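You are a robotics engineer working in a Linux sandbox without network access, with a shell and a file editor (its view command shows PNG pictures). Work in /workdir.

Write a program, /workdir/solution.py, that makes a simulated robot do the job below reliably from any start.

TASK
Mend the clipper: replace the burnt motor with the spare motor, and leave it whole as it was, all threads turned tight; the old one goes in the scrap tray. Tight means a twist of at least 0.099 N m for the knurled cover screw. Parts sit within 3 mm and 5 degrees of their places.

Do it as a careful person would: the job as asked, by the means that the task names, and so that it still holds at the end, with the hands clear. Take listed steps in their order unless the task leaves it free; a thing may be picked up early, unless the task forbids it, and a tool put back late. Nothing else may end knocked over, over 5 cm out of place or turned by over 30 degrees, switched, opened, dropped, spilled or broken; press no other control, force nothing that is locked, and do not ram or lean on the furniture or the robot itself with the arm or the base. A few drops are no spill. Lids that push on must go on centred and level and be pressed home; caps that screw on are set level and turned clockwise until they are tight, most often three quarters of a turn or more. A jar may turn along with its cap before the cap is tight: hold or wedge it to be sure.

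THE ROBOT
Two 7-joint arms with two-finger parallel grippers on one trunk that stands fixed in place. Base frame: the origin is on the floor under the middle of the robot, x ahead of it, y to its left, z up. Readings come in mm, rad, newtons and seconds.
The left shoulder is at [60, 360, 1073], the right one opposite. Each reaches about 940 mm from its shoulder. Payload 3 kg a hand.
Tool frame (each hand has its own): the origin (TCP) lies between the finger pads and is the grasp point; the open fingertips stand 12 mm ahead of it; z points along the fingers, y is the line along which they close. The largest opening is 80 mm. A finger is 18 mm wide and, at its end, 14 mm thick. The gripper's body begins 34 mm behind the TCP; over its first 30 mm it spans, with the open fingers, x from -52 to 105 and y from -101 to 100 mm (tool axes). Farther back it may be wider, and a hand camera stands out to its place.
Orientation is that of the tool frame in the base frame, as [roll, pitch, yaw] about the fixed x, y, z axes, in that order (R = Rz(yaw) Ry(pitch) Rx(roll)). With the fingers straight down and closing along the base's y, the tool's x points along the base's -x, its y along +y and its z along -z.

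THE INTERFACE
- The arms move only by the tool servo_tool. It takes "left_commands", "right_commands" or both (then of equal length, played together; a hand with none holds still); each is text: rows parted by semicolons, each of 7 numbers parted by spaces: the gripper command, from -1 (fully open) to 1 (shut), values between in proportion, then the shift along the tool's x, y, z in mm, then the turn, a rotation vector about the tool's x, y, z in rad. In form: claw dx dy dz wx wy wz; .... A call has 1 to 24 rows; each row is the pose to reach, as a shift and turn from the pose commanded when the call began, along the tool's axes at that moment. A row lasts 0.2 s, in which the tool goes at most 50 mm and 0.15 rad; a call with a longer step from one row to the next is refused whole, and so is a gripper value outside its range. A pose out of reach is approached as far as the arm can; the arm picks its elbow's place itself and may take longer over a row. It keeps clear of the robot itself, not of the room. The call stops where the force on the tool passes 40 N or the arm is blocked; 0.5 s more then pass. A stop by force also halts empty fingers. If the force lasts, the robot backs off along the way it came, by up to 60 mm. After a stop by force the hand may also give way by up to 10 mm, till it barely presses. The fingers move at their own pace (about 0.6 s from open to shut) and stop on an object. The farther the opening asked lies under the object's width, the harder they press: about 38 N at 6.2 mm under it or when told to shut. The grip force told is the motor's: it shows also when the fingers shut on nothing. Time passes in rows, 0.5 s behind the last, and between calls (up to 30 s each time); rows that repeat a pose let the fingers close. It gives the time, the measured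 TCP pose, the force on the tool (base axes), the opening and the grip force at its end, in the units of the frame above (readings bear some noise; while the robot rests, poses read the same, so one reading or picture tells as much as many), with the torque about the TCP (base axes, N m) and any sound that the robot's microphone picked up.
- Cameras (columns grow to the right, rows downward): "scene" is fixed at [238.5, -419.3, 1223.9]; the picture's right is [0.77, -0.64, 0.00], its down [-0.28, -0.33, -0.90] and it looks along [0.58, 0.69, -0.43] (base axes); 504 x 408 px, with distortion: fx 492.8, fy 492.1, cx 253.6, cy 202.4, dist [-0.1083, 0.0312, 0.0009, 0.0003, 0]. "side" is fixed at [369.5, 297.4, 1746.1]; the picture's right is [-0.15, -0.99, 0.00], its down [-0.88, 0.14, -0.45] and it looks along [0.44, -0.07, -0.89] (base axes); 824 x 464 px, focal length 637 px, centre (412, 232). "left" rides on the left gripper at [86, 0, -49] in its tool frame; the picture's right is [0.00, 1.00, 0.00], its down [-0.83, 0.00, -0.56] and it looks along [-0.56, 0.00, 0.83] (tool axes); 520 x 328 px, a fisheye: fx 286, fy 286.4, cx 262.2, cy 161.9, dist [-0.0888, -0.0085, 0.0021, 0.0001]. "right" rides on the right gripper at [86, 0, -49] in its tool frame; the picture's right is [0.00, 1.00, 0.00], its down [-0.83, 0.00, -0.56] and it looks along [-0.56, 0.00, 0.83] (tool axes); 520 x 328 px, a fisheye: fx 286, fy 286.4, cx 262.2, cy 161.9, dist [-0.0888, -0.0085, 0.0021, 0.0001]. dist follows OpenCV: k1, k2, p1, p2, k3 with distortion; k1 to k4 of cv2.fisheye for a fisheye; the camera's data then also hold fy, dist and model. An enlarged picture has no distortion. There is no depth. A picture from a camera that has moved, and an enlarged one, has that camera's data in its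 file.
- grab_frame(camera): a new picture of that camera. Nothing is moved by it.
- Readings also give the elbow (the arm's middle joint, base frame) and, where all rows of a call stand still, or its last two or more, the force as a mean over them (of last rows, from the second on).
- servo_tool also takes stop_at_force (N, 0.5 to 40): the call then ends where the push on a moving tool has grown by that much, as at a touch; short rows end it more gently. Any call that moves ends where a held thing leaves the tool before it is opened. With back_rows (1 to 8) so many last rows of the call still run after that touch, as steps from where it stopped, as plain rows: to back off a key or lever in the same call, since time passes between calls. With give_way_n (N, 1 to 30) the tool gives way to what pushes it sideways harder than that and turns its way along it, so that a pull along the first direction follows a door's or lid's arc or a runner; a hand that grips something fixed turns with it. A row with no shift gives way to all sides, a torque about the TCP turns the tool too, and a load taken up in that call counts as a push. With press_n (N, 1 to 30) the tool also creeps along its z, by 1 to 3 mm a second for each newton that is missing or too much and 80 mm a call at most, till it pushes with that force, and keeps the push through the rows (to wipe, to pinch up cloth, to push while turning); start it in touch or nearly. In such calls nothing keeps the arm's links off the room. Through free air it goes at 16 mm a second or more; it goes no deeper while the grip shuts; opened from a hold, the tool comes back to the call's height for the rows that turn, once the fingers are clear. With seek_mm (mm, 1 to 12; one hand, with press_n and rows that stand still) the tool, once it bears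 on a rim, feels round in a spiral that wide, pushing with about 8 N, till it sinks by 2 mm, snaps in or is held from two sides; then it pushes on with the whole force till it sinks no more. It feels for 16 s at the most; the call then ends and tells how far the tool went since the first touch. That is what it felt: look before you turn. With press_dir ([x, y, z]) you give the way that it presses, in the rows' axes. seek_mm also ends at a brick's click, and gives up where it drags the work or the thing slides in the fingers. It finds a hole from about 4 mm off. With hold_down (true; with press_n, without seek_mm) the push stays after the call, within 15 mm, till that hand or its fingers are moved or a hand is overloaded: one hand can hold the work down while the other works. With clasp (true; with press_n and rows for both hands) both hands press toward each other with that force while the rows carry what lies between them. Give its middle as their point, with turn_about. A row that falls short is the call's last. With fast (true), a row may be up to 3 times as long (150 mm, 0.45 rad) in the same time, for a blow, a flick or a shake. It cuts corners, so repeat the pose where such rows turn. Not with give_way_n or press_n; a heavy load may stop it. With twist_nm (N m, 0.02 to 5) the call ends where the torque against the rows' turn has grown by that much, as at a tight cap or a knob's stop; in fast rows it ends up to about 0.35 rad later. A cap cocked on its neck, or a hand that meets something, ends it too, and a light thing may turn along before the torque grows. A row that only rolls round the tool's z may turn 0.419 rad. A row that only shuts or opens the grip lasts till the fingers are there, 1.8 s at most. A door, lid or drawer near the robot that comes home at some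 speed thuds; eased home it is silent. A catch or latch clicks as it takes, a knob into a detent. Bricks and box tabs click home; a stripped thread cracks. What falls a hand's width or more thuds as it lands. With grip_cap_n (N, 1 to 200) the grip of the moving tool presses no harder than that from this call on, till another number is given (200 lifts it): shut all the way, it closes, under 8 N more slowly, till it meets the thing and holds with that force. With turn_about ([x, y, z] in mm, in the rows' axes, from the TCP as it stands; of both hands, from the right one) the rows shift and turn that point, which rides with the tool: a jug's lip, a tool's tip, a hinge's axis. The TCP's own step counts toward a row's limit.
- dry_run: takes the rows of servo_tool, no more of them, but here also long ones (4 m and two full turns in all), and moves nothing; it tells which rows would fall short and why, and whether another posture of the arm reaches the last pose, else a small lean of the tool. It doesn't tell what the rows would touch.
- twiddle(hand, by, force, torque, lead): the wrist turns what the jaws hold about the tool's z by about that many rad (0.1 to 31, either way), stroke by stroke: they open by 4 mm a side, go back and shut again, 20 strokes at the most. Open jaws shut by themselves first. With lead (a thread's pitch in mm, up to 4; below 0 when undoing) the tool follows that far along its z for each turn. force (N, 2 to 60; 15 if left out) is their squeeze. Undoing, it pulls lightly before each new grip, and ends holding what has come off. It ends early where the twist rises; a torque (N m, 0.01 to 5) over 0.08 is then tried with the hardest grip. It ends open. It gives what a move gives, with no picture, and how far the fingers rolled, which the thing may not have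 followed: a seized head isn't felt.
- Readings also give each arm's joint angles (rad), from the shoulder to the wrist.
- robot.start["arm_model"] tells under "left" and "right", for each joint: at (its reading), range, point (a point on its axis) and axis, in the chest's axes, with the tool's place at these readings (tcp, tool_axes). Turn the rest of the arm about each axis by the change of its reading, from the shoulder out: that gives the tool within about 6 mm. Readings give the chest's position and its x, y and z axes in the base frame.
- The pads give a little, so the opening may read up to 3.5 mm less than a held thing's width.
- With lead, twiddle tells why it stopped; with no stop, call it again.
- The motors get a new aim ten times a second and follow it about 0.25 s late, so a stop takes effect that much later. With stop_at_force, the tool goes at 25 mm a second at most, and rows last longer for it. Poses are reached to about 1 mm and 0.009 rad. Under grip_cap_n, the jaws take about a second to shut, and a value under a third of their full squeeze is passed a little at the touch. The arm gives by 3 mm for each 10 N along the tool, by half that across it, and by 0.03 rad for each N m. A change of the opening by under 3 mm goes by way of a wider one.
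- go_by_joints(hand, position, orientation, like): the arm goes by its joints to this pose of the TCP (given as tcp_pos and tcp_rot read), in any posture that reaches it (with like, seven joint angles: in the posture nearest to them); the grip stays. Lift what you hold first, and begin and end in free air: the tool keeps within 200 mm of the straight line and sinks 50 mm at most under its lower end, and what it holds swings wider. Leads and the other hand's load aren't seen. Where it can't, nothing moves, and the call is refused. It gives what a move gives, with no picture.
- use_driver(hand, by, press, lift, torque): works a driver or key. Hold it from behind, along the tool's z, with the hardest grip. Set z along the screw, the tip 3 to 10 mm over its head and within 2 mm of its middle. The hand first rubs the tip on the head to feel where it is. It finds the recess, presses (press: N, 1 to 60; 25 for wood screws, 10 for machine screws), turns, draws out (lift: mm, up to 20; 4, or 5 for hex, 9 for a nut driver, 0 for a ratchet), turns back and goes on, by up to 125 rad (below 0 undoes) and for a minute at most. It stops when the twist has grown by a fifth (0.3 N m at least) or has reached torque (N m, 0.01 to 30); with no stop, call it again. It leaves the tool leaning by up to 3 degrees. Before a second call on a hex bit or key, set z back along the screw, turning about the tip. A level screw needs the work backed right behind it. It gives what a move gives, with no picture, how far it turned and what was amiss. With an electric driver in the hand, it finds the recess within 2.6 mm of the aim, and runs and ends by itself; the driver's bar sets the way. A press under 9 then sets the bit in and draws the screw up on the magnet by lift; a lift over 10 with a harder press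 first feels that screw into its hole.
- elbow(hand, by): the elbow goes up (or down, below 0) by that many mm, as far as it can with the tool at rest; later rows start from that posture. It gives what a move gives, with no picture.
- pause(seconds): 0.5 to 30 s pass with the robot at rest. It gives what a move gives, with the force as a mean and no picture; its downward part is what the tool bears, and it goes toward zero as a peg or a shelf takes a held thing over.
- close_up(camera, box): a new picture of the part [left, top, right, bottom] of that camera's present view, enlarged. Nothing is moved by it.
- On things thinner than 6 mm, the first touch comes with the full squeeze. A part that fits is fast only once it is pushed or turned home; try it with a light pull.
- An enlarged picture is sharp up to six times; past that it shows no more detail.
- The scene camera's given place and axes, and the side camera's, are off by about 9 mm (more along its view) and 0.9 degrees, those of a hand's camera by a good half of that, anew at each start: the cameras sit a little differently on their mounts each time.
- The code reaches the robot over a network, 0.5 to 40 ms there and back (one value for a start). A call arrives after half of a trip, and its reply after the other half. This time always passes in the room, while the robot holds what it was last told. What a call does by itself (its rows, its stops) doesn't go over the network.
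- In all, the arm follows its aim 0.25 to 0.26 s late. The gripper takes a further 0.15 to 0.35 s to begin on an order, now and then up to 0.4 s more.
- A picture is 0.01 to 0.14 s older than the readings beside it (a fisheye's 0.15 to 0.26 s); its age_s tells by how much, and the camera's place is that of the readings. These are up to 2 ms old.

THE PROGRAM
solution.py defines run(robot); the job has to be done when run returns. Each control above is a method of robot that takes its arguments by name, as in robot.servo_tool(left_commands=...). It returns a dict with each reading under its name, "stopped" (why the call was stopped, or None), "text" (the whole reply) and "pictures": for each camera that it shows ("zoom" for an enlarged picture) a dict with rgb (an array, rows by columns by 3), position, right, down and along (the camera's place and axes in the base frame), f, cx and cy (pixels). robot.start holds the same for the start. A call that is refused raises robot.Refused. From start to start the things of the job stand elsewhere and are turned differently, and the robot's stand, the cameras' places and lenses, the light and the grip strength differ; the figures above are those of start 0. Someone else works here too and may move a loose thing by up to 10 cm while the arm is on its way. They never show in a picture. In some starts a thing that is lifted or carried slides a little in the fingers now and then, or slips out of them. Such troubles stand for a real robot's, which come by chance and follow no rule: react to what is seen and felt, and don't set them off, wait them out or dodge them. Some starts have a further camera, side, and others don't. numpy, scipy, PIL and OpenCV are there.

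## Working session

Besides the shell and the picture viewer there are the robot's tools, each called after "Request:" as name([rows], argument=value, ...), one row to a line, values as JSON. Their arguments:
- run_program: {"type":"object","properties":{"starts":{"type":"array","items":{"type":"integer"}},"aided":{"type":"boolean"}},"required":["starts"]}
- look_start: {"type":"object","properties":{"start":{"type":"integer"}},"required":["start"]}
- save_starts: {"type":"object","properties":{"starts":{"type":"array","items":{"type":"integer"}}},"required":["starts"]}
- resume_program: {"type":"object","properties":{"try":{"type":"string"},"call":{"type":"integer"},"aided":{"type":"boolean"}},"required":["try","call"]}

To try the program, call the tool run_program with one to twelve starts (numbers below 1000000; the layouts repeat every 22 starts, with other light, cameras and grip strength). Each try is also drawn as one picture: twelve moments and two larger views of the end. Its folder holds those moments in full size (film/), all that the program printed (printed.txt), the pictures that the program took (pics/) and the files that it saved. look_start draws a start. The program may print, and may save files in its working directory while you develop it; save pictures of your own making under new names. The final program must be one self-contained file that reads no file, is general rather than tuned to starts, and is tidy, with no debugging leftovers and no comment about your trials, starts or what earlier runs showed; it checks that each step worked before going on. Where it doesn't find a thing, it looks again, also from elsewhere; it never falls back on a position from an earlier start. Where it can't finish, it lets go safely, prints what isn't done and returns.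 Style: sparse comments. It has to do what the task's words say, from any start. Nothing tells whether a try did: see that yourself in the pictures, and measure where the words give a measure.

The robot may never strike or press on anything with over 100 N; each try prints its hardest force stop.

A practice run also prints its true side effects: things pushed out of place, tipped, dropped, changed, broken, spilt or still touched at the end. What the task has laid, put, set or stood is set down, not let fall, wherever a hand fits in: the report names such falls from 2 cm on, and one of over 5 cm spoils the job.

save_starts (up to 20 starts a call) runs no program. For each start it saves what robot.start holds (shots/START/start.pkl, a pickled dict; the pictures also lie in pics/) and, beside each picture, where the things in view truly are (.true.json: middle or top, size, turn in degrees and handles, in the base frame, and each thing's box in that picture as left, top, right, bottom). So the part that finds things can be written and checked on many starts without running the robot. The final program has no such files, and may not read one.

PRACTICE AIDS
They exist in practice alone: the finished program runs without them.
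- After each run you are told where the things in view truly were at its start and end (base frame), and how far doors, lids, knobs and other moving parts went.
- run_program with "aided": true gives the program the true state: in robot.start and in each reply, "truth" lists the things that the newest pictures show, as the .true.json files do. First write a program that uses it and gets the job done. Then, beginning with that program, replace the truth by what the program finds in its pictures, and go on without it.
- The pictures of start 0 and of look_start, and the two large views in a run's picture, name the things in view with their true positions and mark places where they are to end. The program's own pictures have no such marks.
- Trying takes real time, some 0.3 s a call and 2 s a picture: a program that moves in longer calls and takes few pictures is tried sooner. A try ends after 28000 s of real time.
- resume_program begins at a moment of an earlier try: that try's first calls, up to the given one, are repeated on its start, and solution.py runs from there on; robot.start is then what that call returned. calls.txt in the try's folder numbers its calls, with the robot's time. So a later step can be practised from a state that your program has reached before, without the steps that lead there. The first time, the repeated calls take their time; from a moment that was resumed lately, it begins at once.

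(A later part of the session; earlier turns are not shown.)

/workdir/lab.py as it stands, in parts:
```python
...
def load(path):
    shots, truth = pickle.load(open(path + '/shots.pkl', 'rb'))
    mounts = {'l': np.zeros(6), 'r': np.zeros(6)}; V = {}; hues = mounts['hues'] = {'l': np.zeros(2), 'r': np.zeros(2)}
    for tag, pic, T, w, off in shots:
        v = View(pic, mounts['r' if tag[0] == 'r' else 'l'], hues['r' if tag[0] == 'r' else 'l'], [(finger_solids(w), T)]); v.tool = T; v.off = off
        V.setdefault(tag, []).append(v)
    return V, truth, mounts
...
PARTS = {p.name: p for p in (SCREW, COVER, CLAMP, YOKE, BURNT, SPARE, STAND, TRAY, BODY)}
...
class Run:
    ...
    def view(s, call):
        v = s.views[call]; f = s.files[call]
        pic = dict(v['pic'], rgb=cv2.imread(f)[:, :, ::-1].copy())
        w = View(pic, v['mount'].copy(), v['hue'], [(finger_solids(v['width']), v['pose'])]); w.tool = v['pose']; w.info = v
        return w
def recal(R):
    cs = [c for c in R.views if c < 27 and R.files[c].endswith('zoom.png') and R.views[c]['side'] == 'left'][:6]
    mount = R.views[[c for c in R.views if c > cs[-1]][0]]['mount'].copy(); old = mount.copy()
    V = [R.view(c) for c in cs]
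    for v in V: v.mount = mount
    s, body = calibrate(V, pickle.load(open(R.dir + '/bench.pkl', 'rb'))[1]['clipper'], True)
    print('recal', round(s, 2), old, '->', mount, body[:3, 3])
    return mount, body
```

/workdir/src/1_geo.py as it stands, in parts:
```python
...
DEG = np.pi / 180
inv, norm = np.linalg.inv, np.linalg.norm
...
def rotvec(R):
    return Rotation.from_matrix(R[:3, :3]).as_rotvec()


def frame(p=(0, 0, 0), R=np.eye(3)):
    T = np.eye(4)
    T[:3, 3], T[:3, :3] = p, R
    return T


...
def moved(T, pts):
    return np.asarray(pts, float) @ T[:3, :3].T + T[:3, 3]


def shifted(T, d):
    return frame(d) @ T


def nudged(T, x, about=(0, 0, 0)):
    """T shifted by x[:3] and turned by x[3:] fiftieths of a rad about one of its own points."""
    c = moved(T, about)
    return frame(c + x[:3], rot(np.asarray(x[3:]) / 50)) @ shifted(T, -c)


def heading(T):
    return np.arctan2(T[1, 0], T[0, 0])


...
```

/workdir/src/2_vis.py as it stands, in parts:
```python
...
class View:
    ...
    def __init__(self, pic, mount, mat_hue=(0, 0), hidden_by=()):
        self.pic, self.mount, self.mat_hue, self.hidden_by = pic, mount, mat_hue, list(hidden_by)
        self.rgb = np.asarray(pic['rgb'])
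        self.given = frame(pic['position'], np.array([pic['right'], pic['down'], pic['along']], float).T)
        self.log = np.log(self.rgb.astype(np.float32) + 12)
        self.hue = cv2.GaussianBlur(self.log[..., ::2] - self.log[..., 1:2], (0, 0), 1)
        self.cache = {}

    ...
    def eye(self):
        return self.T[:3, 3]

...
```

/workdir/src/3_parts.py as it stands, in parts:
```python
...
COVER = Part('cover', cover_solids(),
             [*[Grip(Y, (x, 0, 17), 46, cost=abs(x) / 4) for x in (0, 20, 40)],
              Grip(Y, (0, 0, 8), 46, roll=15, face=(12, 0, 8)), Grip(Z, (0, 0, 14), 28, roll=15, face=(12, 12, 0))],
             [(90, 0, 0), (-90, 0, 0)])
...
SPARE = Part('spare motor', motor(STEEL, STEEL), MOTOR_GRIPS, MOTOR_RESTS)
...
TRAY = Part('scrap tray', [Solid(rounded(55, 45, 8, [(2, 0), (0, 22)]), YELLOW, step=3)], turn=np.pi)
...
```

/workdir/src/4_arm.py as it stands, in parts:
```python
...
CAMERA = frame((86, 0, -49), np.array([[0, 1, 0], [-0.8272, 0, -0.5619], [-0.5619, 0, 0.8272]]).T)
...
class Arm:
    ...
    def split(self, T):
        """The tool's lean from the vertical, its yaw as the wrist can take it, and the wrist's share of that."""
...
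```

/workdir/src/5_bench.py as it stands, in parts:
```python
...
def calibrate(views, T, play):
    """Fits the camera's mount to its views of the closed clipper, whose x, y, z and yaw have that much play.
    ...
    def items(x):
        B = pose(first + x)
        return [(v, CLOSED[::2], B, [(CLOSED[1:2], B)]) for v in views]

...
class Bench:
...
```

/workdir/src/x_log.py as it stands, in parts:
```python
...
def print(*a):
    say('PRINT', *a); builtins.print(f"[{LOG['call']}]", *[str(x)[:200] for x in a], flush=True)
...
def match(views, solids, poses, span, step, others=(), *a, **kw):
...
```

```bash
cd /workdir && for a in "40 240 256" "40 346 364" "40 476 492" "34 376 393" "32 487 503" "24 262 278"; do echo "-- $a"; ./lg 031 $a 185 | grep -v "load\|refit\|none\|spots"; done | head -75
```

```text
-- 40 240 256
[240 418] see recheck burnt motor 0.81 at [674.55 -124.56 755.99] yaw -78.6 tilt 0.0 true [675.0, -125.0, 756.0] -79.0 tilt 0 pic 240
[240 418] plan spare motor 50: right grasp [0. 2.66 20.67] lean 14 yaw 120 goal [639.48 2.2 741.99] 120 spare 153 hand 29
[240 418] pick right spare motor
[244 441] see recheck spare motor 0.13 at [843.61 -58.01 751.99] yaw 91.8 tilt 0.0 true [877.0, -62.0, 752.0] 92.0 tilt 0 pic 244
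[244 441] hunt spare motor
[254 459] see identify spare motor 0.75 at [876.81 -61.53 751.99] yaw 92.5 tilt 0.0 true [877.0, -62.0, 752.0] 92.0 tilt 0 pic 254
[254 459] label kept tilt 0 true [877.0, -62.0, 752.0] 92.0 tilt 0
[254 459] PRINT H spare motor it was not where it had been
[254 459] plan spare motor 71: right grasp [9. 0.03 17.81] lean 40 yaw -30 goal [639.52 47.78 741.99] -120 spare 18 hand 10
[254 459] pick right spare motor
-- 40 346 364
[348 684] see identify spare motor 0.53 at [635.5 24.33 755.49] yaw -122.2 tilt 90.0 true [635.0, 25.0, 755.0] -120.0 tilt 127 pic 348
[348 684] see tumbled spare motor 0.80 at [634.71 24.91 755.49] yaw -120.0 tilt 54.3 true [635.0, 25.0, 755.0] -120.0 tilt 127 pic 348
[348 684] label FLIPPED tilt 126 true [635.0, 25.0, 755.0] -120.0 tilt 127
[348 684] PRINT H spare motor it has to be taken again
[348 684] plan spare motor 131: left grasp [9. 5.91 11.04] lean 23 yaw -210 goal [646.8 -1.39 750.18] -120 spare 26 hand 10
[348 684] pick left spare motor
[351 724] ? left hand out of reach, approached as far as the arm can: row 1 (row 1: joint 6 at its end (1 is at the shoulder); short by 2.0 mm and 0.07 rad)
[353 725] see recheck spare motor 0.80 at [635.2 24.55 755.49] yaw -121.0 tilt 125.7 true [635.0, 25.0, 755.0] -120.0 tilt 127 pic 353
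[354 726] ? left hand out of reach, approached as far as the arm can: row 1 (row 1: joint 6 at its end (1 is at the shoulder); short by 8.0 mm and 0.07 rad)
[355 727] ? left hand out of reach, approached as far as the arm can: row 1 (row 1: joint 6 at its end (1 is at the shoulder); short by 7.0 mm and 0.052 rad)
[356 728] ? left hand out of reach, approached as far as the arm can: row 1 (row 1: joint 6 at its end (1 is at the shoulder); short by 6.0 mm and 0.052 rad)
[357 728] ? left hand out of reach, approached as far as the arm can: row 1 (row 1: joint 6 at its end (1 is at the shoulder); short by 6.0 mm and 0.035 rad)
[358 729] ? left hand out of reach, approached as far as the arm can: row 1 (row 1: joint 6 at its end (1 is at the shoulder); short by 5.0 mm and 0.035 rad)
[359 730] ? left hand out of reach, approached as far as the arm can: row 1 (row 1: joint 6 at its end (1 is at the shoulder); short by 7.0 mm and 0.052 rad)
[360 731] ? left hand out of reach, approached as far as the arm can: row 1 (row 1: joint 6 at its end (1 is at the shoulder); short by 7.0 mm and 0.052 rad)
[361 732] ? left hand out of reach, approached as far as the arm can: row 1 (row 1: joint 6 at its end (1 is at the shoulder); short by 13.0 mm and 0.0 rad)
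[361 732] PRINT H spare motor the hand does not get to it
[361 732] plan spare motor 137: left grasp [9. 5.91 8.96] lean 43 yaw 60 goal [646.39 -8.2 750.18] -30 spare 74 hand 10
[361 732] pick left spare motor
-- 40 476 492
[477 992] see identify spare motor 0.63 at [636.31 23.28 755.49] yaw -119.3 tilt 90.0 true [637.0, 23.0, 755.0] -120.0 tilt 98 pic 477
[477 992] see tumbled spare motor 0.77 at [636.49 23.18 755.24] yaw -119.8 tilt 83.5 true [637.0, 23.0, 755.0] -120.0 tilt 98 pic 477
[477 992] label FLIPPED tilt 96 true [637.0, 23.0, 755.0] -120.0 tilt 98
[477 992] PRINT spare motor: it has to be taken again
[477 992] plan spare motor 81: left grasp [9. 4.6 13.86] lean 27 yaw -210 goal [642.84 30.87 745.56] -120 spare 24 hand 12
[477 992] pick left spare motor
[480 1032] ? left hand out of reach, approached as far as the arm can: row 1 (row 1: joint 6 at its end (1 is at the shoulder); short by 2.0 mm and 0.07 rad)
[482 1033] see recheck spare motor 0.77 at [636.65 23.08 755.24] yaw -119.7 tilt 96.5 true [637.0, 23.0, 755.0] -120.0 tilt 98 pic 482
[483 1034] ? left hand out of reach, approached as far as the arm can: row 1 (row 1: joint 6 at its end (1 is at the shoulder); short by 9.0 mm and 0.07 rad)
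[484 1035] ? left hand out of reach, approached as far as the arm can: row 1 (row 1: joint 6 at its end (1 is at the shoulder); short by 5.0 mm and 0.052 rad)
[485 1036] ? left hand out of reach, approached as far as the arm can: row 1 (row 1: joint 6 at its end (1 is at the shoulder); short by 7.0 mm and 0.035 rad)
[486 1036] ? left hand out of reach, approached as far as the arm can: row 1 (row 1: joint 6 at its end (1 is at the shoulder); short by 8.0 mm and 0.052 rad)
[487 1037] ? left hand out of reach, approached as far as the arm can: row 1 (row 1: joint 6 at its end (1 is at the shoulder); short by 6.0 mm and 0.052 rad)
[488 1038] ? left hand out of reach, approached as far as the arm can: row 1 (row 1: joint 6 at its end (1 is at the shoulder); short by 5.0 mm and 0.052 rad)
[489 1038] ? left hand out of reach, approached as far as the arm can: row 1 (row 1: joint 6 at its end (1 is at the shoulder); short by 6.0 mm and 0.052 rad)
[490 1039] ? left hand out of reach, approached as far as the arm can: row 1 (row 1: joint 6 at its end (1 is at the shoulder); short by 5.0 mm and 0.0 rad)
[490 1039] PRINT spare motor: the hand does not get to it
[490 1039] plan spare motor 87: left grasp [9. 5.64 12.05] lean 47 yaw -120 goal [640.87 17.16 745.56] 150 spare 95 hand 10
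[490 1039] pick left spare motor
-- 34 376 393
[377 745] see identify spare motor 0.56 at [694.37 131.06 755.38] yaw 60.2 tilt 90.0 true [694.0, 131.0, 755.0] 59.0 tilt 53 pic 377
[377 745] see tumbled spare motor 0.78 at [694.25 131.27 755.63] yaw 59.8 tilt 51.3 true [694.0, 131.0, 755.0] 59.0 tilt 53 pic 377
[377 745] label kept tilt 51 true [694.0, 131.0, 755.0] 59.0 tilt 53
[377 745] PRINT spare motor: it has to be taken again
[377 745] plan spare motor 49: left grasp [9. -1.04 15.91] lean 10 yaw 0 goal [679.97 124. 741.88] -90 spare 154 hand 22
[377 745] pick left spare motor
[382 787] see recheck spare motor 0.04 at [670.68 157.28 755.63] yaw 54.1 tilt 51.3 true [667.0, 215.0, 752.0] 79.0 tilt 0 pic 382
[382 787] hunt spare motor
[392 806] see identify spare motor 0.82 at [666.93 215.42 751.88] yaw 79.5 tilt 0.0 true [667.0, 215.0, 752.0] 79.0 tilt 0 pic 392
[392 806] label kept tilt 0 true [667.0, 215.0, 752.0] 79.0 tilt 0
[392 806] PRINT spare motor: it was not where it had been
[392 806] plan spare motor 14: left grasp [0. 0. 19.] lean 0 yaw -90 goal [789.99 204.45 755.88] -90 spare 49 hand 16
[392 806] pick left spare motor
-- 32 487 503
[487 1196] see identify spare motor 0.54 at [588.56 -35.24 755.38] yaw 90.4 tilt 90.0 true [588.0, -35.0, 755.0] 90.0 tilt 53 pic 487
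[487 1196] see tumbled spare motor 0.80 at [588.28 -35.34 755.32] yaw 89.9 tilt 52.4 true [588.0, -35.0, 755.0] 90.0 tilt 53 pic 487
[487 1196] label kept tilt 52 true [588.0, -35.0, 755.0] 90.0 tilt 53
[487 1196] PRINT spare motor: it has to be taken again
[487 1196] plan spare motor 40: left grasp [9. -1.04 15.91] lean 10 yaw 0 goal [589.97 4. 741.88] -90 spare 173 hand 43
[487 1196] pick left spare motor
[492 1237] see recheck spare motor 0.06 at [562.8 -14.87 755.32] yaw 94.7 tilt 52.4 true [540.0, 19.0, 752.0] 107.0 tilt 0 pic 492
[492 1237] hunt spare motor
[502 1255] see identify spare motor 0.80 at [540.25 19.47 751.88] yaw 107.3 tilt 0.0 true [540.0, 19.0, 752.0] 107.0 tilt 0 pic 502
```

```bash
cd /workdir && cat > /tmp/t16.py <<'EOF'
from lab import *
import collections
S=collections.defaultdict(list)
for d in sorted(glob.glob('runs/031_*')+glob.glob('runs/029_*')):
    R=Run(int(d[5:8]),int(d.split('start')[1]))
    for m in R.matches:
        if m['who']=='recheck' and m['truth'] and 'centre' in m['truth']:
            part=PARTS[m['part']]; e=norm((moved(m['T'],part.middle)-m['truth']['centre'])[:2])
            S[m['part'],m['span'],e<2.5].append(round(m['score'],2))
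for k in sorted(S): print(k,len(S[k]),sorted(S[k])[:8] if k[2] else sorted(S[k])[::-1][:10],'med',np.median(S[k]))
for st in (24,26,27,36):
    R=Run(31,st)
    m=[m for m in R.matches if m['who']=='recheck' and m['part']=='cover' and m['span']==24][-1]
    v=R.view(m['call']); out=[]
    for dd in (0,30,44,60,80,-30,-44,-60,-80):
        b=Bench(); b.poses={COVER:m['T']@frame(X*dd)}
        T=b.poses[COVER]; turns=[nudged(T,[0,0,0,0,0,a],COVER.middle) for a in (-6,0,6)]
        s,T2=match([v],COVER.solids,turns,24,2,(),keep=2,about=COVER.middle)
        out.append(f'{dd}:{s:.2f}/{(inv(m["T"])@T2)[0,3]:.0f}')
    print(st,*out)
EOF
./py /tmp/t16.py
```

```text
('burnt motor', 5, np.True_) 23 [np.float64(0.68), np.float64(0.72), np.float64(0.75), np.float64(0.77), np.float64(0.78), np.float64(0.78), np.float64(0.79), np.float64(0.8)] med 0.81
('burnt motor', 16, np.False_) 1 [np.float64(0.58)] med 0.58
('burnt motor', 16, np.True_) 30 [np.float64(0.63), np.float64(0.65), np.float64(0.71), np.float64(0.72), np.float64(0.73), np.float64(0.74), np.float64(0.75), np.float64(0.77)] med 0.8
('burnt motor', 24, np.False_) 2 [np.float64(0.68), np.float64(0.59)] med 0.635
('burnt motor', 24, np.True_) 17 [np.float64(0.62), np.float64(0.62), np.float64(0.64), np.float64(0.68), np.float64(0.68), np.float64(0.69), np.float64(0.69), np.float64(0.69)] med 0.69
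('clamp', 5, np.True_) 23 [np.float64(0.7), np.float64(0.71), np.float64(0.74), np.float64(0.79), np.float64(0.79), np.float64(0.79), np.float64(0.82), np.float64(0.82)] med 0.85
('clamp', 6, np.True_) 20 [np.float64(0.79), np.float64(0.86), np.float64(0.86), np.float64(0.86), np.float64(0.87), np.float64(0.87), np.float64(0.87), np.float64(0.87)] med 0.89
('clamp', 16, np.False_) 1 [np.float64(0.89)] med 0.89
('clamp', 16, np.True_) 22 [np.float64(0.75), np.float64(0.78), np.float64(0.86), np.float64(0.86), np.float64(0.87), np.float64(0.87), np.float64(0.87), np.float64(0.87)] med 0.88
('clamp', 24, np.True_) 20 [np.float64(0.77), np.float64(0.85), np.float64(0.87), np.float64(0.87), np.float64(0.87), np.float64(0.87), np.float64(0.88), np.float64(0.88)] med 0.885
('cover', 5, np.False_) 1 [np.float64(0.53)] med 0.53
('cover', 5, np.True_) 22 [np.float64(0.5), np.float64(0.5), np.float64(0.5), np.float64(0.51), np.float64(0.52), np.float64(0.52), np.float64(0.52), np.float64(0.53)] med 0.535
('cover', 6, np.True_) 19 [np.float64(0.5), np.float64(0.5), np.float64(0.51), np.float64(0.52), np.float64(0.52), np.float64(0.52), np.float64(0.52), np.float64(0.53)] med 0.53
('cover', 16, np.True_) 23 [np.float64(0.66), np.float64(0.69), np.float64(0.7), np.float64(0.71), np.float64(0.73), np.float64(0.74), np.float64(0.74), np.float64(0.75)] med 0.76
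('cover', 24, np.False_) 1 [np.float64(0.19)] med 0.19
('cover', 24, np.True_) 19 [np.float64(0.69), np.float64(0.71), np.float64(0.71), np.float64(0.71), np.float64(0.72), np.float64(0.75), np.float64(0.75), np.float64(0.76)] med 0.76
('scrap tray', 24, np.False_) 1 [np.float64(0.71)] med 0.71
('scrap tray', 24, np.True_) 31 [np.float64(0.45), np.float64(0.46), np.float64(0.5), np.float64(0.53), np.float64(0.54), np.float64(0.55), np.float64(0.56), np.float64(0.56)] med 0.62
('screw', 6, np.True_) 84 [np.float64(0.9), np.float64(0.9), np.float64(0.9), np.float64(0.91), np.float64(0.91), np.float64(0.91), np.float64(0.91), np.float64(0.91)] med 0.94
('screw', 24, np.True_) 20 [np.float64(0.9), np.float64(0.9), np.float64(0.91), np.float64(0.91), np.float64(0.91), np.float64(0.91), np.float64(0.91), np.float64(0.92)] med 0.92
('spare motor', 5, np.False_) 10 [np.float64(0.67), np.float64(0.67), np.float64(0.65), np.float64(0.62), np.float64(0.58), np.float64(0.5), np.float64(0.48), np.float64(0.48), np.float64(0.45), np.float64(0.4)] med 0.54
('spare motor', 5, np.True_) 16 [np.float64(0.56), np.float64(0.56), np.float64(0.6), np.float64(0.62), np.float64(0.62), np.float64(0.65), np.float64(0.67), np.float64(0.7)] med 0.71
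('spare motor', 6, np.True_) 21 [np.float64(0.57), np.float64(0.59), np.float64(0.6), np.float64(0.61), np.float64(0.61), np.float64(0.62), np.float64(0.62), np.float64(0.62)] med 0.64
('spare motor', 16, np.True_) 30 [np.float64(0.67), np.float64(0.69), np.float64(0.7), np.float64(0.74), np.float64(0.74), np.float64(0.75), np.float64(0.75), np.float64(0.76)] med 0.78
('spare motor', 24, np.False_) 3 [np.float64(0.13), np.float64(0.06), np.float64(0.04)] med 0.06
('spare motor', 24, np.True_) 81 [np.float64(0.64), np.float64(0.66), np.float64(0.69), np.float64(0.71), np.float64(0.71), np.float64(0.72), np.float64(0.73), np.float64(0.74)] med 0.79
('yoke', 5, np.True_) 23 [np.float64(0.73), np.float64(0.74), np.float64(0.76), np.float64(0.77), np.float64(0.78), np.float64(0.78), np.float64(0.79), np.float64(0.8)] med 0.88
('yoke', 6, np.True_) 20 [np.float64(0.87), np.float64(0.9), np.float64(0.91), np.float64(0.91), np.float64(0.91), np.float64(0.91), np.float64(0.91), np.float64(0.92)] med 0.93
('yoke', 16, np.False_) 1 [np.float64(0.63)] med 0.63
('yoke', 16, np.True_) 22 [np.float64(0.89), np.float64(0.9), np.float64(0.91), np.float64(0.91), np.float64(0.91), np.float64(0.91), np.float64(0.92), np.float64(0.92)] med 0.92
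('yoke', 24, np.True_) 20 [np.float64(0.89), np.float64(0.9), np.float64(0.9), np.float64(0.9), np.float64(0.9), np.float64(0.92), np.float64(0.92), np.float64(0.92)] med 0.93
24 0:0.77/0 30:0.76/-0 44:0.51/24 60:0.34/48 80:0.27/56 -30:0.76/-0 -44:0.56/-22 -60:0.48/-37 -80:0.43/-55
26 0:0.77/-0 30:0.77/0 44:0.45/22 60:0.36/44 80:0.30/52 -30:0.77/0 -44:0.58/-23 -60:0.52/-44 -80:0.47/-67
27 0:0.72/-0 30:0.72/0 44:0.46/23 60:0.31/47 80:0.25/55 -30:0.71/-1 -44:0.57/-23 -60:0.49/-46 -80:0.48/-67
36 0:0.75/0 30:0.75/0 44:0.46/24 60:0.29/47 80:0.26/56 -30:0.75/-0 -44:0.58/-22 -60:0.49/-49 -80:0.45/-66
```

```bash
cd /workdir && cat > /tmp/t17.py <<'EOF'
from lab import *
for d in sorted(glob.glob('runs/031_*')+glob.glob('runs/029_*')):
    R=Run(int(d[5:8]),int(d.split('start')[1]))
    for m in R.matches:
        if m['who']=='recheck' and m['truth'] and 'centre' in m['truth'] and m['score']>0.42:
            part=PARTS[m['part']]; e=(moved(m['T'],part.middle)-m['truth']['centre'])
            if (norm(e[:2])>2.5 and part is not SPARE) or (part is TRAY and m['score']<0.53): print(d[5:],m['call'],m['part'],m['span'],round(m['score'],2),e.round(1),m['truth'].get('tilt'),R.views[m['call']]['side'])
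for st in (24,26,27,36):
    R=Run(31,st)
    m=[m for m in R.matches if m['who']=='recheck' and m['part']=='scrap tray'][-1]
    v=R.view(m['call']); out=[]
    for dd in ((0,0),(40,0),(70,0),(-40,0),(-70,0),(0,40),(0,70),(0,-40),(0,-70),(40,40),(-50,50)):
        T=m['T']@frame((*dd,0)); turns=[nudged(T,[0,0,0,0,0,a],TRAY.middle) for a in (-6,0,6)]
        s,T2=match([v],TRAY.solids,turns,24,2,(),keep=2,about=TRAY.middle)
        out.append(f'{s:.2f}{(inv(m["T"])@T2)[:2,3].round().astype(int)}')
    print(st,*out)
EOF
./py /tmp/t17.py
```

```text
029_start10 233 scrap tray 24 0.53 [-0.6  0.1 -1.6] 0 left
029_start17 246 scrap tray 24 0.71 [-2.4 -1.  -0.7] 0 right
031_start23 215 yoke 16 0.63 [-6.4  3.9  6. ] 90 left
031_start31 136 cover 5 0.53 [-2.5 -0.6 -0.2] 0 left
031_start31 180 clamp 16 0.89 [-2.8  0.4  0.1] 0 left
031_start31 225 burnt motor 24 0.59 [-0.2 -3.6  0.2] 0 right
031_start31 242 burnt motor 16 0.58 [-4.  -1.3  0.2] 0 right
031_start31 495 burnt motor 24 0.68 [0.8 2.7 0.2] 0 left
031_start32 207 scrap tray 24 0.46 [-0.7 -0.3 -0.1] 0 left
031_start35 251 scrap tray 24 0.45 [ 0.2 -0.4 -0. ] 0 right
031_start36 226 scrap tray 24 0.5 [-0.2  0.3 -0.2] 0 left
24 0.80[0 0] 0.47[14  0] 0.29[46  0] 0.49[-18   0] 0.35[-45   0] 0.50[ 0 16] 0.28[ 0 41] 0.61[ 0 -7] 0.31[  0 -40] 0.29[46  0] 0.25[-43  16]
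26 0.84[0 0] 0.53[19  0] 0.39[46  0] 0.57[-10   0] 0.35[-41   0] 0.50[ 0 14] 0.21[ 0 46] 0.36[  0 -14] 0.27[  0 -39] 0.33[22 14] 0.10[-62  16]
27 0.73[0 0] 0.44[14  0] 0.33[53  0] 0.46[-20   0] 0.42[-43   0] 0.51[ 0 11] 0.25[ 0 41] 0.35[  0 -19] 0.20[  0 -49] 0.12[43 33] 0.18[-43  35]
36 0.86[0 0] 0.60[11  0] 0.38[48  0] 0.50[-13   0] 0.42[-45   0] 0.47[ 0 18] 0.19[ 0 49] 0.54[  0 -10] 0.19[ -1 -47] 0.35[11 18] 0.18[-29  22]
```

```bash
cd /workdir && for d in runs/031_* runs/030_*; do echo "$d $(grep ' cal ' $d/log.txt | sed -n 7p | sed 's/.*cal//; s/  */ /g') | $(grep ' cal ' $d/log.txt | tail -1 | sed 's/.*cal//; s/  */ /g; s/\[[^]]*\] -[0-9.]* mount//; s/true.*//')"; done | cut -c6-200; ./lg 031 31 0 75 170 | head -32
```

```text
031_start23  6 0.81 [790.35 154.69 741.97] -89.9 mount [-0.39 -0.61 2.12 0.93 0.79 0.29] true [790.0, 155.0, 768.0] -90.0 tilt 0 |  4 0.85  [-5.17 1.7 -1.17 0.06 0.11 -1.61] 
031_start24  6 0.81 [689.81 104.64 742.12] -90.1 mount [ 3.34 1.28 -12.69 0.26 0.55 0.84] true [690.0, 105.0, 768.0] -90.0 tilt 0 |  4 0.81  [ 3.04 -2.46 17.05 -0.46 0.24 0.28] 
031_start26  6 0.78 [690.12 104.98 742.06] -89.6 mount [-1.46 -1.2 3.47 0.07 0.71 0.05] true [690.0, 105.0, 768.0] -90.0 tilt 0 |  4 0.82  [ 2.15 -4.83 9.27 0.18 0.32 -1.58] 
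031_start27  6 0.77 [689.81 105.16 742.08] -89.9 mount [ 0.89 3.27 3.76 -0.6 0.69 0.2 ] true [690.0, 105.0, 768.0] -90.0 tilt 0 |  4 0.85  [ 9.28 2.36 -1.98 -0.04 0.18 0.06] 
031_start30  6 0.77 [789.87 104.72 742.07] -89.9 mount [-2.62 -0.62 7.07 -0.74 0.04 0.52] true [790.0, 105.0, 768.0] -90.0 tilt 0 |  4 0.87  [ 4.5 -0.43 -5.71 0.02 -0.08 -0.19] 
031_start31  6 0.69 [787.15 104.92 742.22] -89.3 mount [ 5.89 -7.9 -13.9 0.56 0.53 -1.38] true [790.0, 105.0, 768.0] -90.0 tilt 0 |  4 0.60  [-1.24 -7.11 13.56 -0.45 1.42 -0.34] 
031_start32  6 0.81 [690.05 105.1 741.88] -90.1 mount [-3.26 5.37 -2.88 -0.56 -0.26 -0.35] true [690.0, 105.0, 768.0] -90.0 tilt 0 |  4 0.84  [-6.16 1.13 -2.68 -0.71 -0.44 -0.5 ] 
031_start34  6 0.80 [790.38 204.93 741.88] -89.7 mount [-0.84 -1.12 -6.59 -1.16 0.53 -0.47] true [790.0, 205.0, 768.0] -90.0 tilt 0 |  4 0.84  [ 2.45 -1.91 7.91 -1. 0.1 -0.16] 
031_start35  6 0.82 [690.39 54.8 741.98] -89.8 mount [ 5.38 -0.45 -11.61 0.14 -0.21 0. ] true [690.0, 55.0, 768.0] -90.0 tilt 0 |  4 0.81  [ 4.8 -1.43 4.66 -0.05 0.51 -0.21] 
031_start36  6 0.80 [690.21 105.11 741.8 ] -90.2 mount [ 1.99 0.13 1.71 0.98 -0.3 0.5 ] true [690.0, 105.0, 768.0] -90.0 tilt 0 |  4 0.86  [ 2.06 -2.72 -2.99 -0.78 0.06 -0.12] 
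031_start37  6 0.82 [740.07 104.77 742.07] -89.8 mount [ 1.59 -1.07 -4.81 -0.03 -0.14 0.1 ] true [740.0, 105.0, 768.0] -90.0 tilt 0 |  4 0.83  [ 3.25 -2.84 2.6 0.2 0.27 -1.03] 
031_start40  6 0.81 [739.95 105.13 741.99] -90.0 mount [-0.62 3.87 -5.14 -0.17 -0.2 0.26] true [740.0, 105.0, 768.0] -90.0 tilt 0 |  4 0.84  [ 2.7 2.99 8.19 0.13 -0.26 -0.27] 
030_start1  6 0.81 [789.86 154.55 742.05] -90.0 mount [-0.13 2.66 -2.33 -0.85 -0.43 0.48] true [790.0, 155.0, 768.0] -90.0 tilt 0 |  4 0.85  [-0.74 5.4 -3.1 0.4 0.27 -0.06] 
030_start10  6 0.78 [689.97 104.61 742.17] -90.7 mount [-0.46 2.31 2.42 -0.07 0.1 -0.14] true [690.0, 105.0, 768.0] -90.0 tilt 0 |  4 0.85  [-3.95 -0.2 7.89 -1.21 -0.9 1.58] 
030_start11  6 0.83 [690.35 104.75 742.09] -89.7 mount [ 0.26 1.74 -1.45 0.45 -0.5 0.08] true [690.0, 105.0, 768.0] -90.0 tilt 0 |  4 0.86  [ 1.6 1.68 -1.42 0.94 -0.03 -0.33] 
030_start12  6 0.76 [790.18 205.08 742.17] -90.1 mount [-2.94 4.23 14.61 -0.38 -0.17 1.44] true [790.0, 205.0, 768.0] -90.0 tilt 0 |  4 0.87  [ 0.76 -3.65 -1.73 -0.1 -0.22 0.49] 
030_start13  6 0.81 [690.13 55. 742. ] -90.0 mount [ 4.11 4.92 -7.15 -0.94 -0.7 -0.11] true [690.0, 55.0, 768.0] -90.0 tilt 0 |  4 0.85  [ 0.88 4.35 5.57 -0.07 0.07 -0.65] 
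030_start14  6 0.79 [690.12 104.8 742.18] -89.9 mount [-2.95 0.57 4.81 -0.14 -0.28 -0.21] true [690.0, 105.0, 768.0] -90.0 tilt 0 |  4 0.84  [-0.78 -1.95 1.66 0.02 0.91 0.61] 
030_start15  6 0.79 [740.08 104.89 742.08] -90.2 mount [ 3.52 -3.5 5.74 -0.19 -1.17 0.41] true [740.0, 105.0, 768.0] -90.0 tilt 0 |  4 0.84  [-0.2 -0.61 -6.18 -0.47 -0.46 -0.07] 
030_start18  6 0.80 [740.17 104.91 742.08] -89.7 mount [ 6.32 -2.52 -0.9 0.98 -0.32 -0.07] true [740.0, 105.0, 768.0] -90.0 tilt 0 |  4 0.85  [ 1.86 4.73 -3.37 -0.21 -0.89 -0.03] 
030_start2  6 0.82 [690.05 104.95 742.08] -90.1 mount [ 3.37 -5.07 -1.7 -0.51 -0.37 -0.55] true [690.0, 105.0, 768.0] -90.0 tilt 0 |  4 0.84  [ 0.34 -1.36 2.93 0.34 0.89 0.23] 
030_start3  6 0.81 [739.9 54.72 741.95] -90.2 mount [-3.58 -0.48 -2.78 0.02 -0.69 0.85] true [740.0, 55.0, 768.0] -90.0 tilt 0 |  4 0.87  [ 2.61 3.67 3.55 -0.07 -0.23 -0.19] 
030_start5  6 0.82 [690.05 104.79 741.89] -90.0 mount [ -0.94 -3.66 -10.57 0.43 -0.7 0.75] true [690.0, 105.0, 768.0] -90.0 tilt 0 |  4 0.85  [-1.92 -1.34 -4.2 0.02 0.51 -0.56] 
030_start9  6 0.80 [789.76 105.08 741.87] -90.2 mount [-3.78 -1.22 5.59 -0.05 -0.04 0.53] true [790.0, 105.0, 768.0] -90.0 tilt 0 |  4 0.84  [-0.88 2.58 -3.25 0.1 -0.08 0.45] 
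[10 22] cal 1 0.89 [802.41 97.82 735.79] -90.2 mount [-0.09 0.03 0.25 0.13 0.03 0.03] true [790.0, 105.0, 768.0] -90.0 tilt 0
[13 27] cal 2 0.86 [786.78 105.18 732.22] -89.9 mount [6.59 -13.67 -6.29 0.66 0.3 -0.19] true [790.0, 105.0, 768.0] -90.0 tilt 0
[16 32] cal 3 0.83 [786.74 104.88 746.15] -90.1 mount [6.94 -6.21 -17.72 0.52 0.03 0.03] true [790.0, 105.0, 768.0] -90.0 tilt 0
[19 39] cal 4 0.83 [786.78 104.85 746.08] -90.1 mount [6.93 -6.2 -17.42 0.52 0.02 0.02] true [790.0, 105.0, 768.0] -90.0 tilt 0
[22 44] cal 5 0.83 [786.7 104.81 746.45] -90.1 mount [6.96 -6.05 -17.98 0.53 -0.01 -0.05] true [790.0, 105.0, 768.0] -90.0 tilt 0
[25 50] cal 6 0.77 [786.74 104.85 746.31] -90.1 mount [6.93 -6.01 -17.86 0.58 0.02 -0.03] true [790.0, 105.0, 768.0] -90.0 tilt 0
[32 64] ! left [698.1 254.8 754.5] w 26.4 touch 
[33 66] mat felt 742.2 seen 746.3071672343532 at [697.3 255.1 807.3]
[33 66] cal 6 0.69 [787.15 104.92 742.22] -89.3 mount [5.89 -7.9 -13.9 0.56 0.53 -1.38] true [790.0, 105.0, 768.0] -90.0 tilt 0
[33 66] hunt screw stand
[39 78] see identify screw stand 0.88 at [797.94 280.09 750.26] yaw 1.0 tilt 0.0 pic 39
[39 78] hunt spare motor
[45 90] see identify spare motor 0.82 at [659.35 40.68 752.22] yaw -109.9 tilt 0.0 true [661.0, 40.0, 752.0] -111.0 tilt 0 pic 45
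[45 90] label kept tilt 0 true [661.0, 40.0, 752.0] -111.0 tilt 0
[45 90] hunt scrap tray
[51 113] see identify scrap tray 0.61 at [749.02 -224.72 753.22] yaw 90.7 tilt 0.0 true [750.0, -225.0, 753.0] -90.0 tilt 0 pic 51
[57 125] cal 1 0.80 [787.16 104.92 742.23] -89.3 mount [3.25 -4.62 5.05 0.65 0.04 -0.19] true [790.0, 105.0, 768.0] -90.0 tilt 0
[60 130] cal 2 0.77 [787.37 105.05 742.23] -89.3 mount [-8.82 -8.69 13.24 -0.88 4.07 0.32] true [790.0, 105.0, 768.0] -90.0 tilt 0
[63 136] cal 3 0.62 [787.63 105. 742.26] -89.4 mount [-6.17 -8.37 16.42 -0.92 3.16 0.08] true [790.0, 105.0, 768.0] -90.0 tilt 0
[66 140] cal 4 0.60 [787.67 104.88 742.25] -89.5 mount [-1.24 -7.11 13.56 -0.45 1.42 -0.34] true [790.0, 105.0, 768.0] -90.0 tilt 0
[66 140] card [828.33 235.6 742.22] [839.24 672.21 742.22]
[66 140] unscrew 
[70 150] see recheck screw 0.95 at [787.63 134.07 790.92] yaw -89.0 tilt 0.0 true [790.0, 134.0, 790.0] -90.0 tilt 0 pic 70
[75 155] arc [787.63 134.07 804.72] -70 70
```

```bash
cd /workdir && ls runs/031_start31/pics | head -8; cat > /tmp/t18.py <<'EOF'
from lab import *
import json
np.set_printoptions(precision=2, suppress=True, linewidth=170)
for d in sorted(glob.glob('runs/031_*')):
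    R=Run(31,int(d.split('start')[1]))
    for side in ('left','right'):
        A,y,W=[],[],[]
        for c,v in R.views.items():
            f=R.files[c].replace('.png','.json')
            if v['side']!=side or not os.path.exists(f): continue
            j=json.load(open(f)); P=v['pose']
            A.append(np.c_[P[:3,:3],np.eye(3)]); y.append(np.array(j['position'])-(P@CAMERA)[:3,3])
            if R.files[c].endswith(side+'.png'): W.append(rotvec((P@CAMERA)[:3,:3].T@np.array([j['right'],j['down'],j['along']]).T)*100)
        x=np.linalg.lstsq(np.vstack(A),np.concatenate(y),rcond=None)[0]; r=np.concatenate(y)-np.vstack(A)@x
        print(d[5:],side,len(y),'tool',x[:3],'base',x[3:],'rms',r.std().round(2),'med',np.median(y,0),'rot',np.mean(W,0))
EOF
./py /tmp/t18.py
```

```text
000_left.json
000_left.png
000_right.json
000_right.png
000_scene.json
000_scene.png
000_side.json
000_side.png
031_start23 left 37 tool [ 0.03  0.01 -0.05] base [ 1.3  -0.33  2.07] rms 0.15 med [ 1.3  -0.35  2.13] rot [-0.16 -0.1   0.06]
031_start23 right 8 tool [-0.29 -0.16 -0.61] base [ 0.58 -1.39 -1.09] rms 0.11 med [ 0.76 -1.22 -0.45] rot [-0.13 -0.03  0.04]
031_start24 left 86 tool [-0.35  0.02  0.4 ] base [-0.9  -0.49  1.49] rms 0.15 med [-0.77 -0.65  1.09] rot [-0.04  0.08 -0.17]
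031_start24 right 7 tool [-0.07  0.   -1.41] base [-1.13  0.43 -1.82] rms 0.12 med [-1.15  0.37 -0.4 ] rot [ 0.02  0.08 -0.09]
031_start26 left 90 tool [-0.02 -0.05  0.12] base [ 0.01 -1.06  1.87] rms 0.16 med [ 0.01 -1.07  1.76] rot [-0.11  0.03  0.15]
031_start26 right 7 tool [0.09 0.15 0.11] base [-0.69 -0.82 -0.31] rms 0.18 med [-0.73 -0.89 -0.38] rot [-0.3  -0.15  0.08]
031_start27 left 79 tool [-0.01  0.    0.09] base [-0.85  0.3   1.6 ] rms 0.16 med [-0.85  0.3   1.53] rot [0.   0.03 0.06]
031_start27 right 5 tool [0.29 0.02 2.28] base [-0.8   0.88  1.95] rms 0.11 med [-0.78  1.01 -0.37] rot [-0.19  0.    0.19]
031_start30 left 54 tool [-0.05  0.01  0.48] base [0.04 1.11 2.21] rms 0.16 med [0.1  1.1  1.71] rot [0.03 0.1  0.07]
031_start30 right 7 tool [0.05 0.13 0.89] base [0.72 0.68 0.58] rms 0.11 med [ 0.7   0.88 -0.38] rot [-0.11  0.08  0.09]
031_start31 left 63 tool [-3.13  0.02  4.5 ] base [ 0.76 -0.34  1.17] rms 0.16 med [ 1.25 -2.42 -3.4 ] rot [-0.03 -0.01  0.11]
031_start31 right 8 tool [0.08 0.21 0.01] base [ 0.6  -0.84 -0.3 ] rms 0.1 med [ 0.36 -0.82 -0.34] rot [ 0.02 -0.07  0.01]
031_start32 left 103 tool [-0.02 -0.03  0.2 ] base [-0.91  0.54  1.87] rms 0.14 med [-0.92  0.54  1.68] rot [-0.03  0.07 -0.02]
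031_start32 right 5 tool [-0.19 -0.02  0.2 ] base [-0.5   0.98 -0.23] rms 0.09 med [-0.42  1.17 -0.4 ] rot [-0.04 -0.01 -0.06]
031_start34 left 84 tool [-0.01  0.03  0.  ] base [0.71 0.55 1.47] rms 0.15 med [0.72 0.55 1.46] rot [-0.12  0.07  0.14]
031_start34 right 5 tool [-0.08  0.05  0.74] base [ 0.82 -0.31  0.44] rms 0.19 med [ 0.87 -0.11 -0.21] rot [-0.14 -0.2   0.09]
031_start35 left 79 tool [-0.02  0.04  0.08] base [ 0.94 -0.53  1.83] rms 0.15 med [ 0.98 -0.52  1.77] rot [-0.19 -0.05 -0.02]
031_start35 right 10 tool [-0.03  0.09 -0.6 ] base [ 0.45 -1.37 -1.02] rms 0.18 med [ 0.38 -1.39 -0.42] rot [-0.03 -0.16 -0.08]
031_start36 left 61 tool [ 0.04 -0.04 -0.07] base [ 1.29 -0.11  1.94] rms 0.15 med [ 1.29 -0.1   2.  ] rot [-0.16  0.05  0.09]
031_start36 right 7 tool [-0.03  0.23  0.05] base [ 1.11 -1.01 -0.4 ] rms 0.11 med [ 0.97 -0.84 -0.47] rot [-0.12 -0.16 -0.09]
031_start37 left 72 tool [-0.01 -0.01 -0.02] base [-0.1   0.85  1.37] rms 0.17 med [-0.11  0.83  1.39] rot [-0.1  -0.03 -0.24]
031_start37 right 5 tool [-0.19  0.12  0.2 ] base [ 0.57  0.62 -0.06] rms 0.15 med [ 0.72  0.8  -0.2 ] rot [ 0.05  0.07 -0.15]
031_start40 left 97 tool [-0.03  0.01  0.12] base [ 1.07 -0.58  2.14] rms 0.16 med [ 1.1  -0.57  2.  ] rot [0.07 0.14 0.  ]
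031_start40 right 8 tool [-0.12  0.07  0.19] base [ 0.61 -1.54 -0.25] rms 0.12 med [ 0.63 -1.46 -0.48] rot [0.08 0.23 0.08]
```

```bash
cd /workdir && cat > /tmp/t19.py <<'EOF'
from lab import *
np.set_printoptions(precision=1, suppress=True, linewidth=170)
for f in sorted(glob.glob('shots/*/start.pkl'),key=lambda f:int(f.split('/')[1])):
    s=pickle.load(open(f,'rb')); out=[]
    for side in ('left','right'):
        P=frame(s[side+'_tcp_pos'],Rotation.from_euler('xyz',s[side+'_tcp_rot']).as_matrix()); p=s['pictures'][side]
        C=inv(P)@frame(p['position'],np.array([p['right'],p['down'],p['along']],float).T)
        out.append(f"{C[:3,3]-CAMERA[:3,3]} {rotvec(inv(CAMERA)@C)/DEG} f{p['f']:.0f} {p['rgb'].shape[:2]}")
    print(f.split('/')[1],*out,np.array(s['chest position']))
EOF
./py /tmp/t19.py
```

```text
0 [-0.2 -1.4 -1.6] [ 0.   0.1 -0. ] f286 (328, 520) [ 0.6 -1.1  0.4] [-0.  0. -0.] f286 (328, 520) [   0.    0. 1073.]
1 [-0.9 -0.9 -1.9] [-0.  -0.   0.1] f286 (328, 520) [ 0.1 -1.3  0.4] [-0. -0.  0.] f286 (328, 520) [  -0.1    0.1 1073.1]
2 [-1.   0.6 -2.2] [ 0. -0.  0.] f286 (328, 520) [-1.4 -0.3  0.4] [ 0. -0.  0.] f286 (328, 520) [   0.1   -0.1 1072.9]
3 [-1.3  0.3 -1.9] [ 0.  -0.  -0.1] f286 (328, 520) [-1.1 -0.2  0.6] [ 0.  -0.1 -0. ] f286 (328, 520) [   0.     0.2 1073.1]
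4 [ 0.5 -1.1 -2.1] [ 0.1 -0.1 -0.1] f286 (328, 520) [ 1.2 -0.6  0.6] [ 0.1 -0.1 -0. ] f286 (328, 520) [  -0.    -0.1 1073.1]
5 [-1.1  0.4 -1.8] [-0.  -0.  -0.1] f286 (328, 520) [-1.3 -0.3  0.3] [-0.  0.  0.] f286 (328, 520) [   0.    -0.  1073.1]
6 [-0.2 -1.4 -1.8] [ 0.  -0.1 -0.1] f286 (328, 520) [ 0.7 -1.2  0.5] [-0.  -0.1 -0.1] f286 (328, 520) [  -0.1   -0.  1073.2]
7 [-0.8 -0.5 -1.2] [-0.1 -0.1 -0. ] f286 (328, 520) [-0.2 -0.9  0.4] [-0.1  0.   0. ] f286 (328, 520) [  -0.2   -0.1 1072.8]
8 [ 0.1  0.7 -1.3] [-0.1  0.1 -0. ] f286 (328, 520) [-0.5  0.9  0.4] [-0.1  0.   0. ] f286 (328, 520) [  -0.    -0.2 1072.9]
9 [-1.1 -0.2 -1.6] [ 0.   0.1 -0. ] f286 (328, 520) [-0.7 -0.9  0.4] [ 0.   0.2 -0.1] f286 (328, 520) [   0.2   -0.  1073.1]
10 [ 0.8  0.2 -1.3] [-0.  -0.1 -0. ] f286 (328, 520) [0.7 0.8 0.4] [-0.  -0.1 -0. ] f286 (328, 520) [   0.2    0.1 1073.1]
11 [-0.9  0.6 -1.5] [-0.1  0.  -0. ] f286 (328, 520) [-1.2 -0.2  0.4] [-0.1  0.1  0. ] f286 (328, 520) [   0.1   -0.1 1073. ]
12 [-0.3  1.4 -1.9] [-0.1  0.   0.1] f286 (328, 520) [-1.   1.   0.3] [-0.  0.  0.] f286 (328, 520) [   0.     0.  1073.1]
13 [-1.   0.1 -1.5] [-0.  0.  0.] f286 (328, 520) [-0.9 -0.6  0.2] [-0.1  0.1  0. ] f286 (328, 520) [   0.1    0.1 1073. ]
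14 [ 0.3  1.  -1.5] [-0. -0. -0.] f286 (328, 520) [-0.9  1.1  0.3] [-0.  -0.1  0. ] f286 (328, 520) [   0.    -0.1 1073.2]
15 [-0.6  0.7 -1.6] [-0.   0.1 -0. ] f286 (328, 520) [-1.  -0.1  0.2] [-0.   0.1  0. ] f286 (328, 520) [  -0.1    0.  1073.1]
16 [ 0.1 -1.2 -1.5] [0.  0.  0.1] f286 (328, 520) [ 0.7 -0.3  0.4] [0. 0. 0.] f286 (328, 520) [   0.    -0.1 1073.3]
17 [ 1.1 -0.2 -1.6] [ 0.  -0.3 -0. ] f286 (328, 520) [0.9 0.6 0.4] [ 0.  -0.3 -0. ] f286 (328, 520) [  -0.    -0.2 1072.9]
18 [-0.6  0.9 -1.2] [-0.1  0.   0.1] f286 (328, 520) [-1.  -0.2  0.3] [-0.1  0.1  0.1] f286 (328, 520) [   0.1    0.  1073.1]
19 [-0.2 -0.6 -1.8] [-0.  0.  0.] f286 (328, 520) [ 0.4 -0.8  0.4] [-0.   0.1 -0. ] f286 (328, 520) [   0.1   -0.1 1073. ]
```

```bash
cd /workdir && cat > /tmp/t20.py <<'EOF'
from lab import *
import json
np.set_printoptions(precision=2, suppress=True, linewidth=170)
for st in map(int,sys.argv[1:]):
    R=Run(31,st); z,P,card,mat=pickle.load(open(R.dir+'/bench.pkl','rb'))
    cs=[c for c in R.views if R.files[c].endswith('zoom.png') and R.views[c]['side']=='left'][:6]
    c0=list(R.views)[0]; j=json.load(open(R.files[c0].replace('.png','.json'))); c=moved(inv(R.views[c0]['pose']),j['position'])
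    mount=np.zeros(6); V=[]; T=P['clipper']@frame((3,-4,5))
    for k in cs:
        v=R.view(k); v.given[:3,3]=moved(v.tool,c); v.mount=mount; V.append(v)
        if len(V) in (1,3,6): s,T=calibrate(V,T,(30,30,30,30))
    s2,T2=calibrate(V,shifted(T,Z*(z-T[2,3])),(30,30,0.05,30))
    print(st,c-CAMERA[:3,3],f'{s:.2f}',T[:3,3],f'{s2:.2f}',T2[:3,3],f'{heading(T2)/DEG:.1f}',mount,flush=True)
EOF
(./py /tmp/t20.py 31 23 24 26 > /tmp/a.txt & ./py /tmp/t20.py 34 35 36 40 > /tmp/b.txt; wait); cat /tmp/a.txt /tmp/b.txt; cat runs/031_start31/pics/000_left.json | head -c 400; grep -h "left_tcp_pos" -r runs/031_start31/calls.txt | head -2
```

```text
31 [-4.2  -0.66  3.3 ] 0.83 [790.11 104.88 742.11] 0.83 [790.1  104.88 742.21] -90.0 [  7.53  -8.14 -17.78   0.19   0.08  -0.18]
23 [-1.1  -0.14 -2.  ] 0.81 [790.38 154.82 741.25] 0.80 [790.36 154.81 741.93] -89.8 [-0.75 -3.29  3.17  0.63  1.02  0.22]
24 [ 0.3  -0.38 -1.1 ] 0.83 [690.09 104.71 742.24] 0.83 [690.09 104.71 742.13] -90.1 [  3.57   1.54 -11.32   0.45   0.68   0.9 ]
26 [-0.1  -0.96 -1.8 ] 0.80 [690.18 105.01 740.85] 0.78 [690.18 105.04 742.02] -89.8 [-0.28 -2.22  4.99  0.1   0.57  0.35]
34 [-0.7   0.82 -1.6 ] 0.81 [790.37 204.97 741.88] 0.81 [790.37 204.97 741.88] -89.9 [-1.43 -2.33 -5.81 -1.    0.43 -0.02]
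35 [-0.8  -0.67 -1.7 ] 0.83 [690.37  54.82 741.69] 0.82 [690.36  54.82 741.97] -89.8 [  6.29  -2.22 -10.67   0.04  -0.31  -0.04]
36 [-1.5  -0.37 -2.  ] 0.79 [690.25 105.06 740.41] 0.78 [690.21 105.13 741.8 ] -89.8 [ 2.17 -2.27  2.41  1.04 -0.18 -0.02]
40 [-1.1  -0.56 -1.9 ] 0.82 [739.97 105.29 741.64] 0.82 [739.96 105.27 741.97] -89.9 [-0.21  2.03 -4.33 -0.09 -0.18  0.08]
{"position": [555.8, 275.2, 1141.1], "right": [0.0015, 1.0, -0.0002], "down": [0.8271, -0.0011, 0.562], "along": [0.562, -0.001, -0.8271], "f": 286.0, "cx": 262.2, "cy": 161.9, "fy": 286.4, "dist": [-0.0888, -0.0085, 0.0021, 0.0001], "model": "fisheye", "age_s": 0.178}
```

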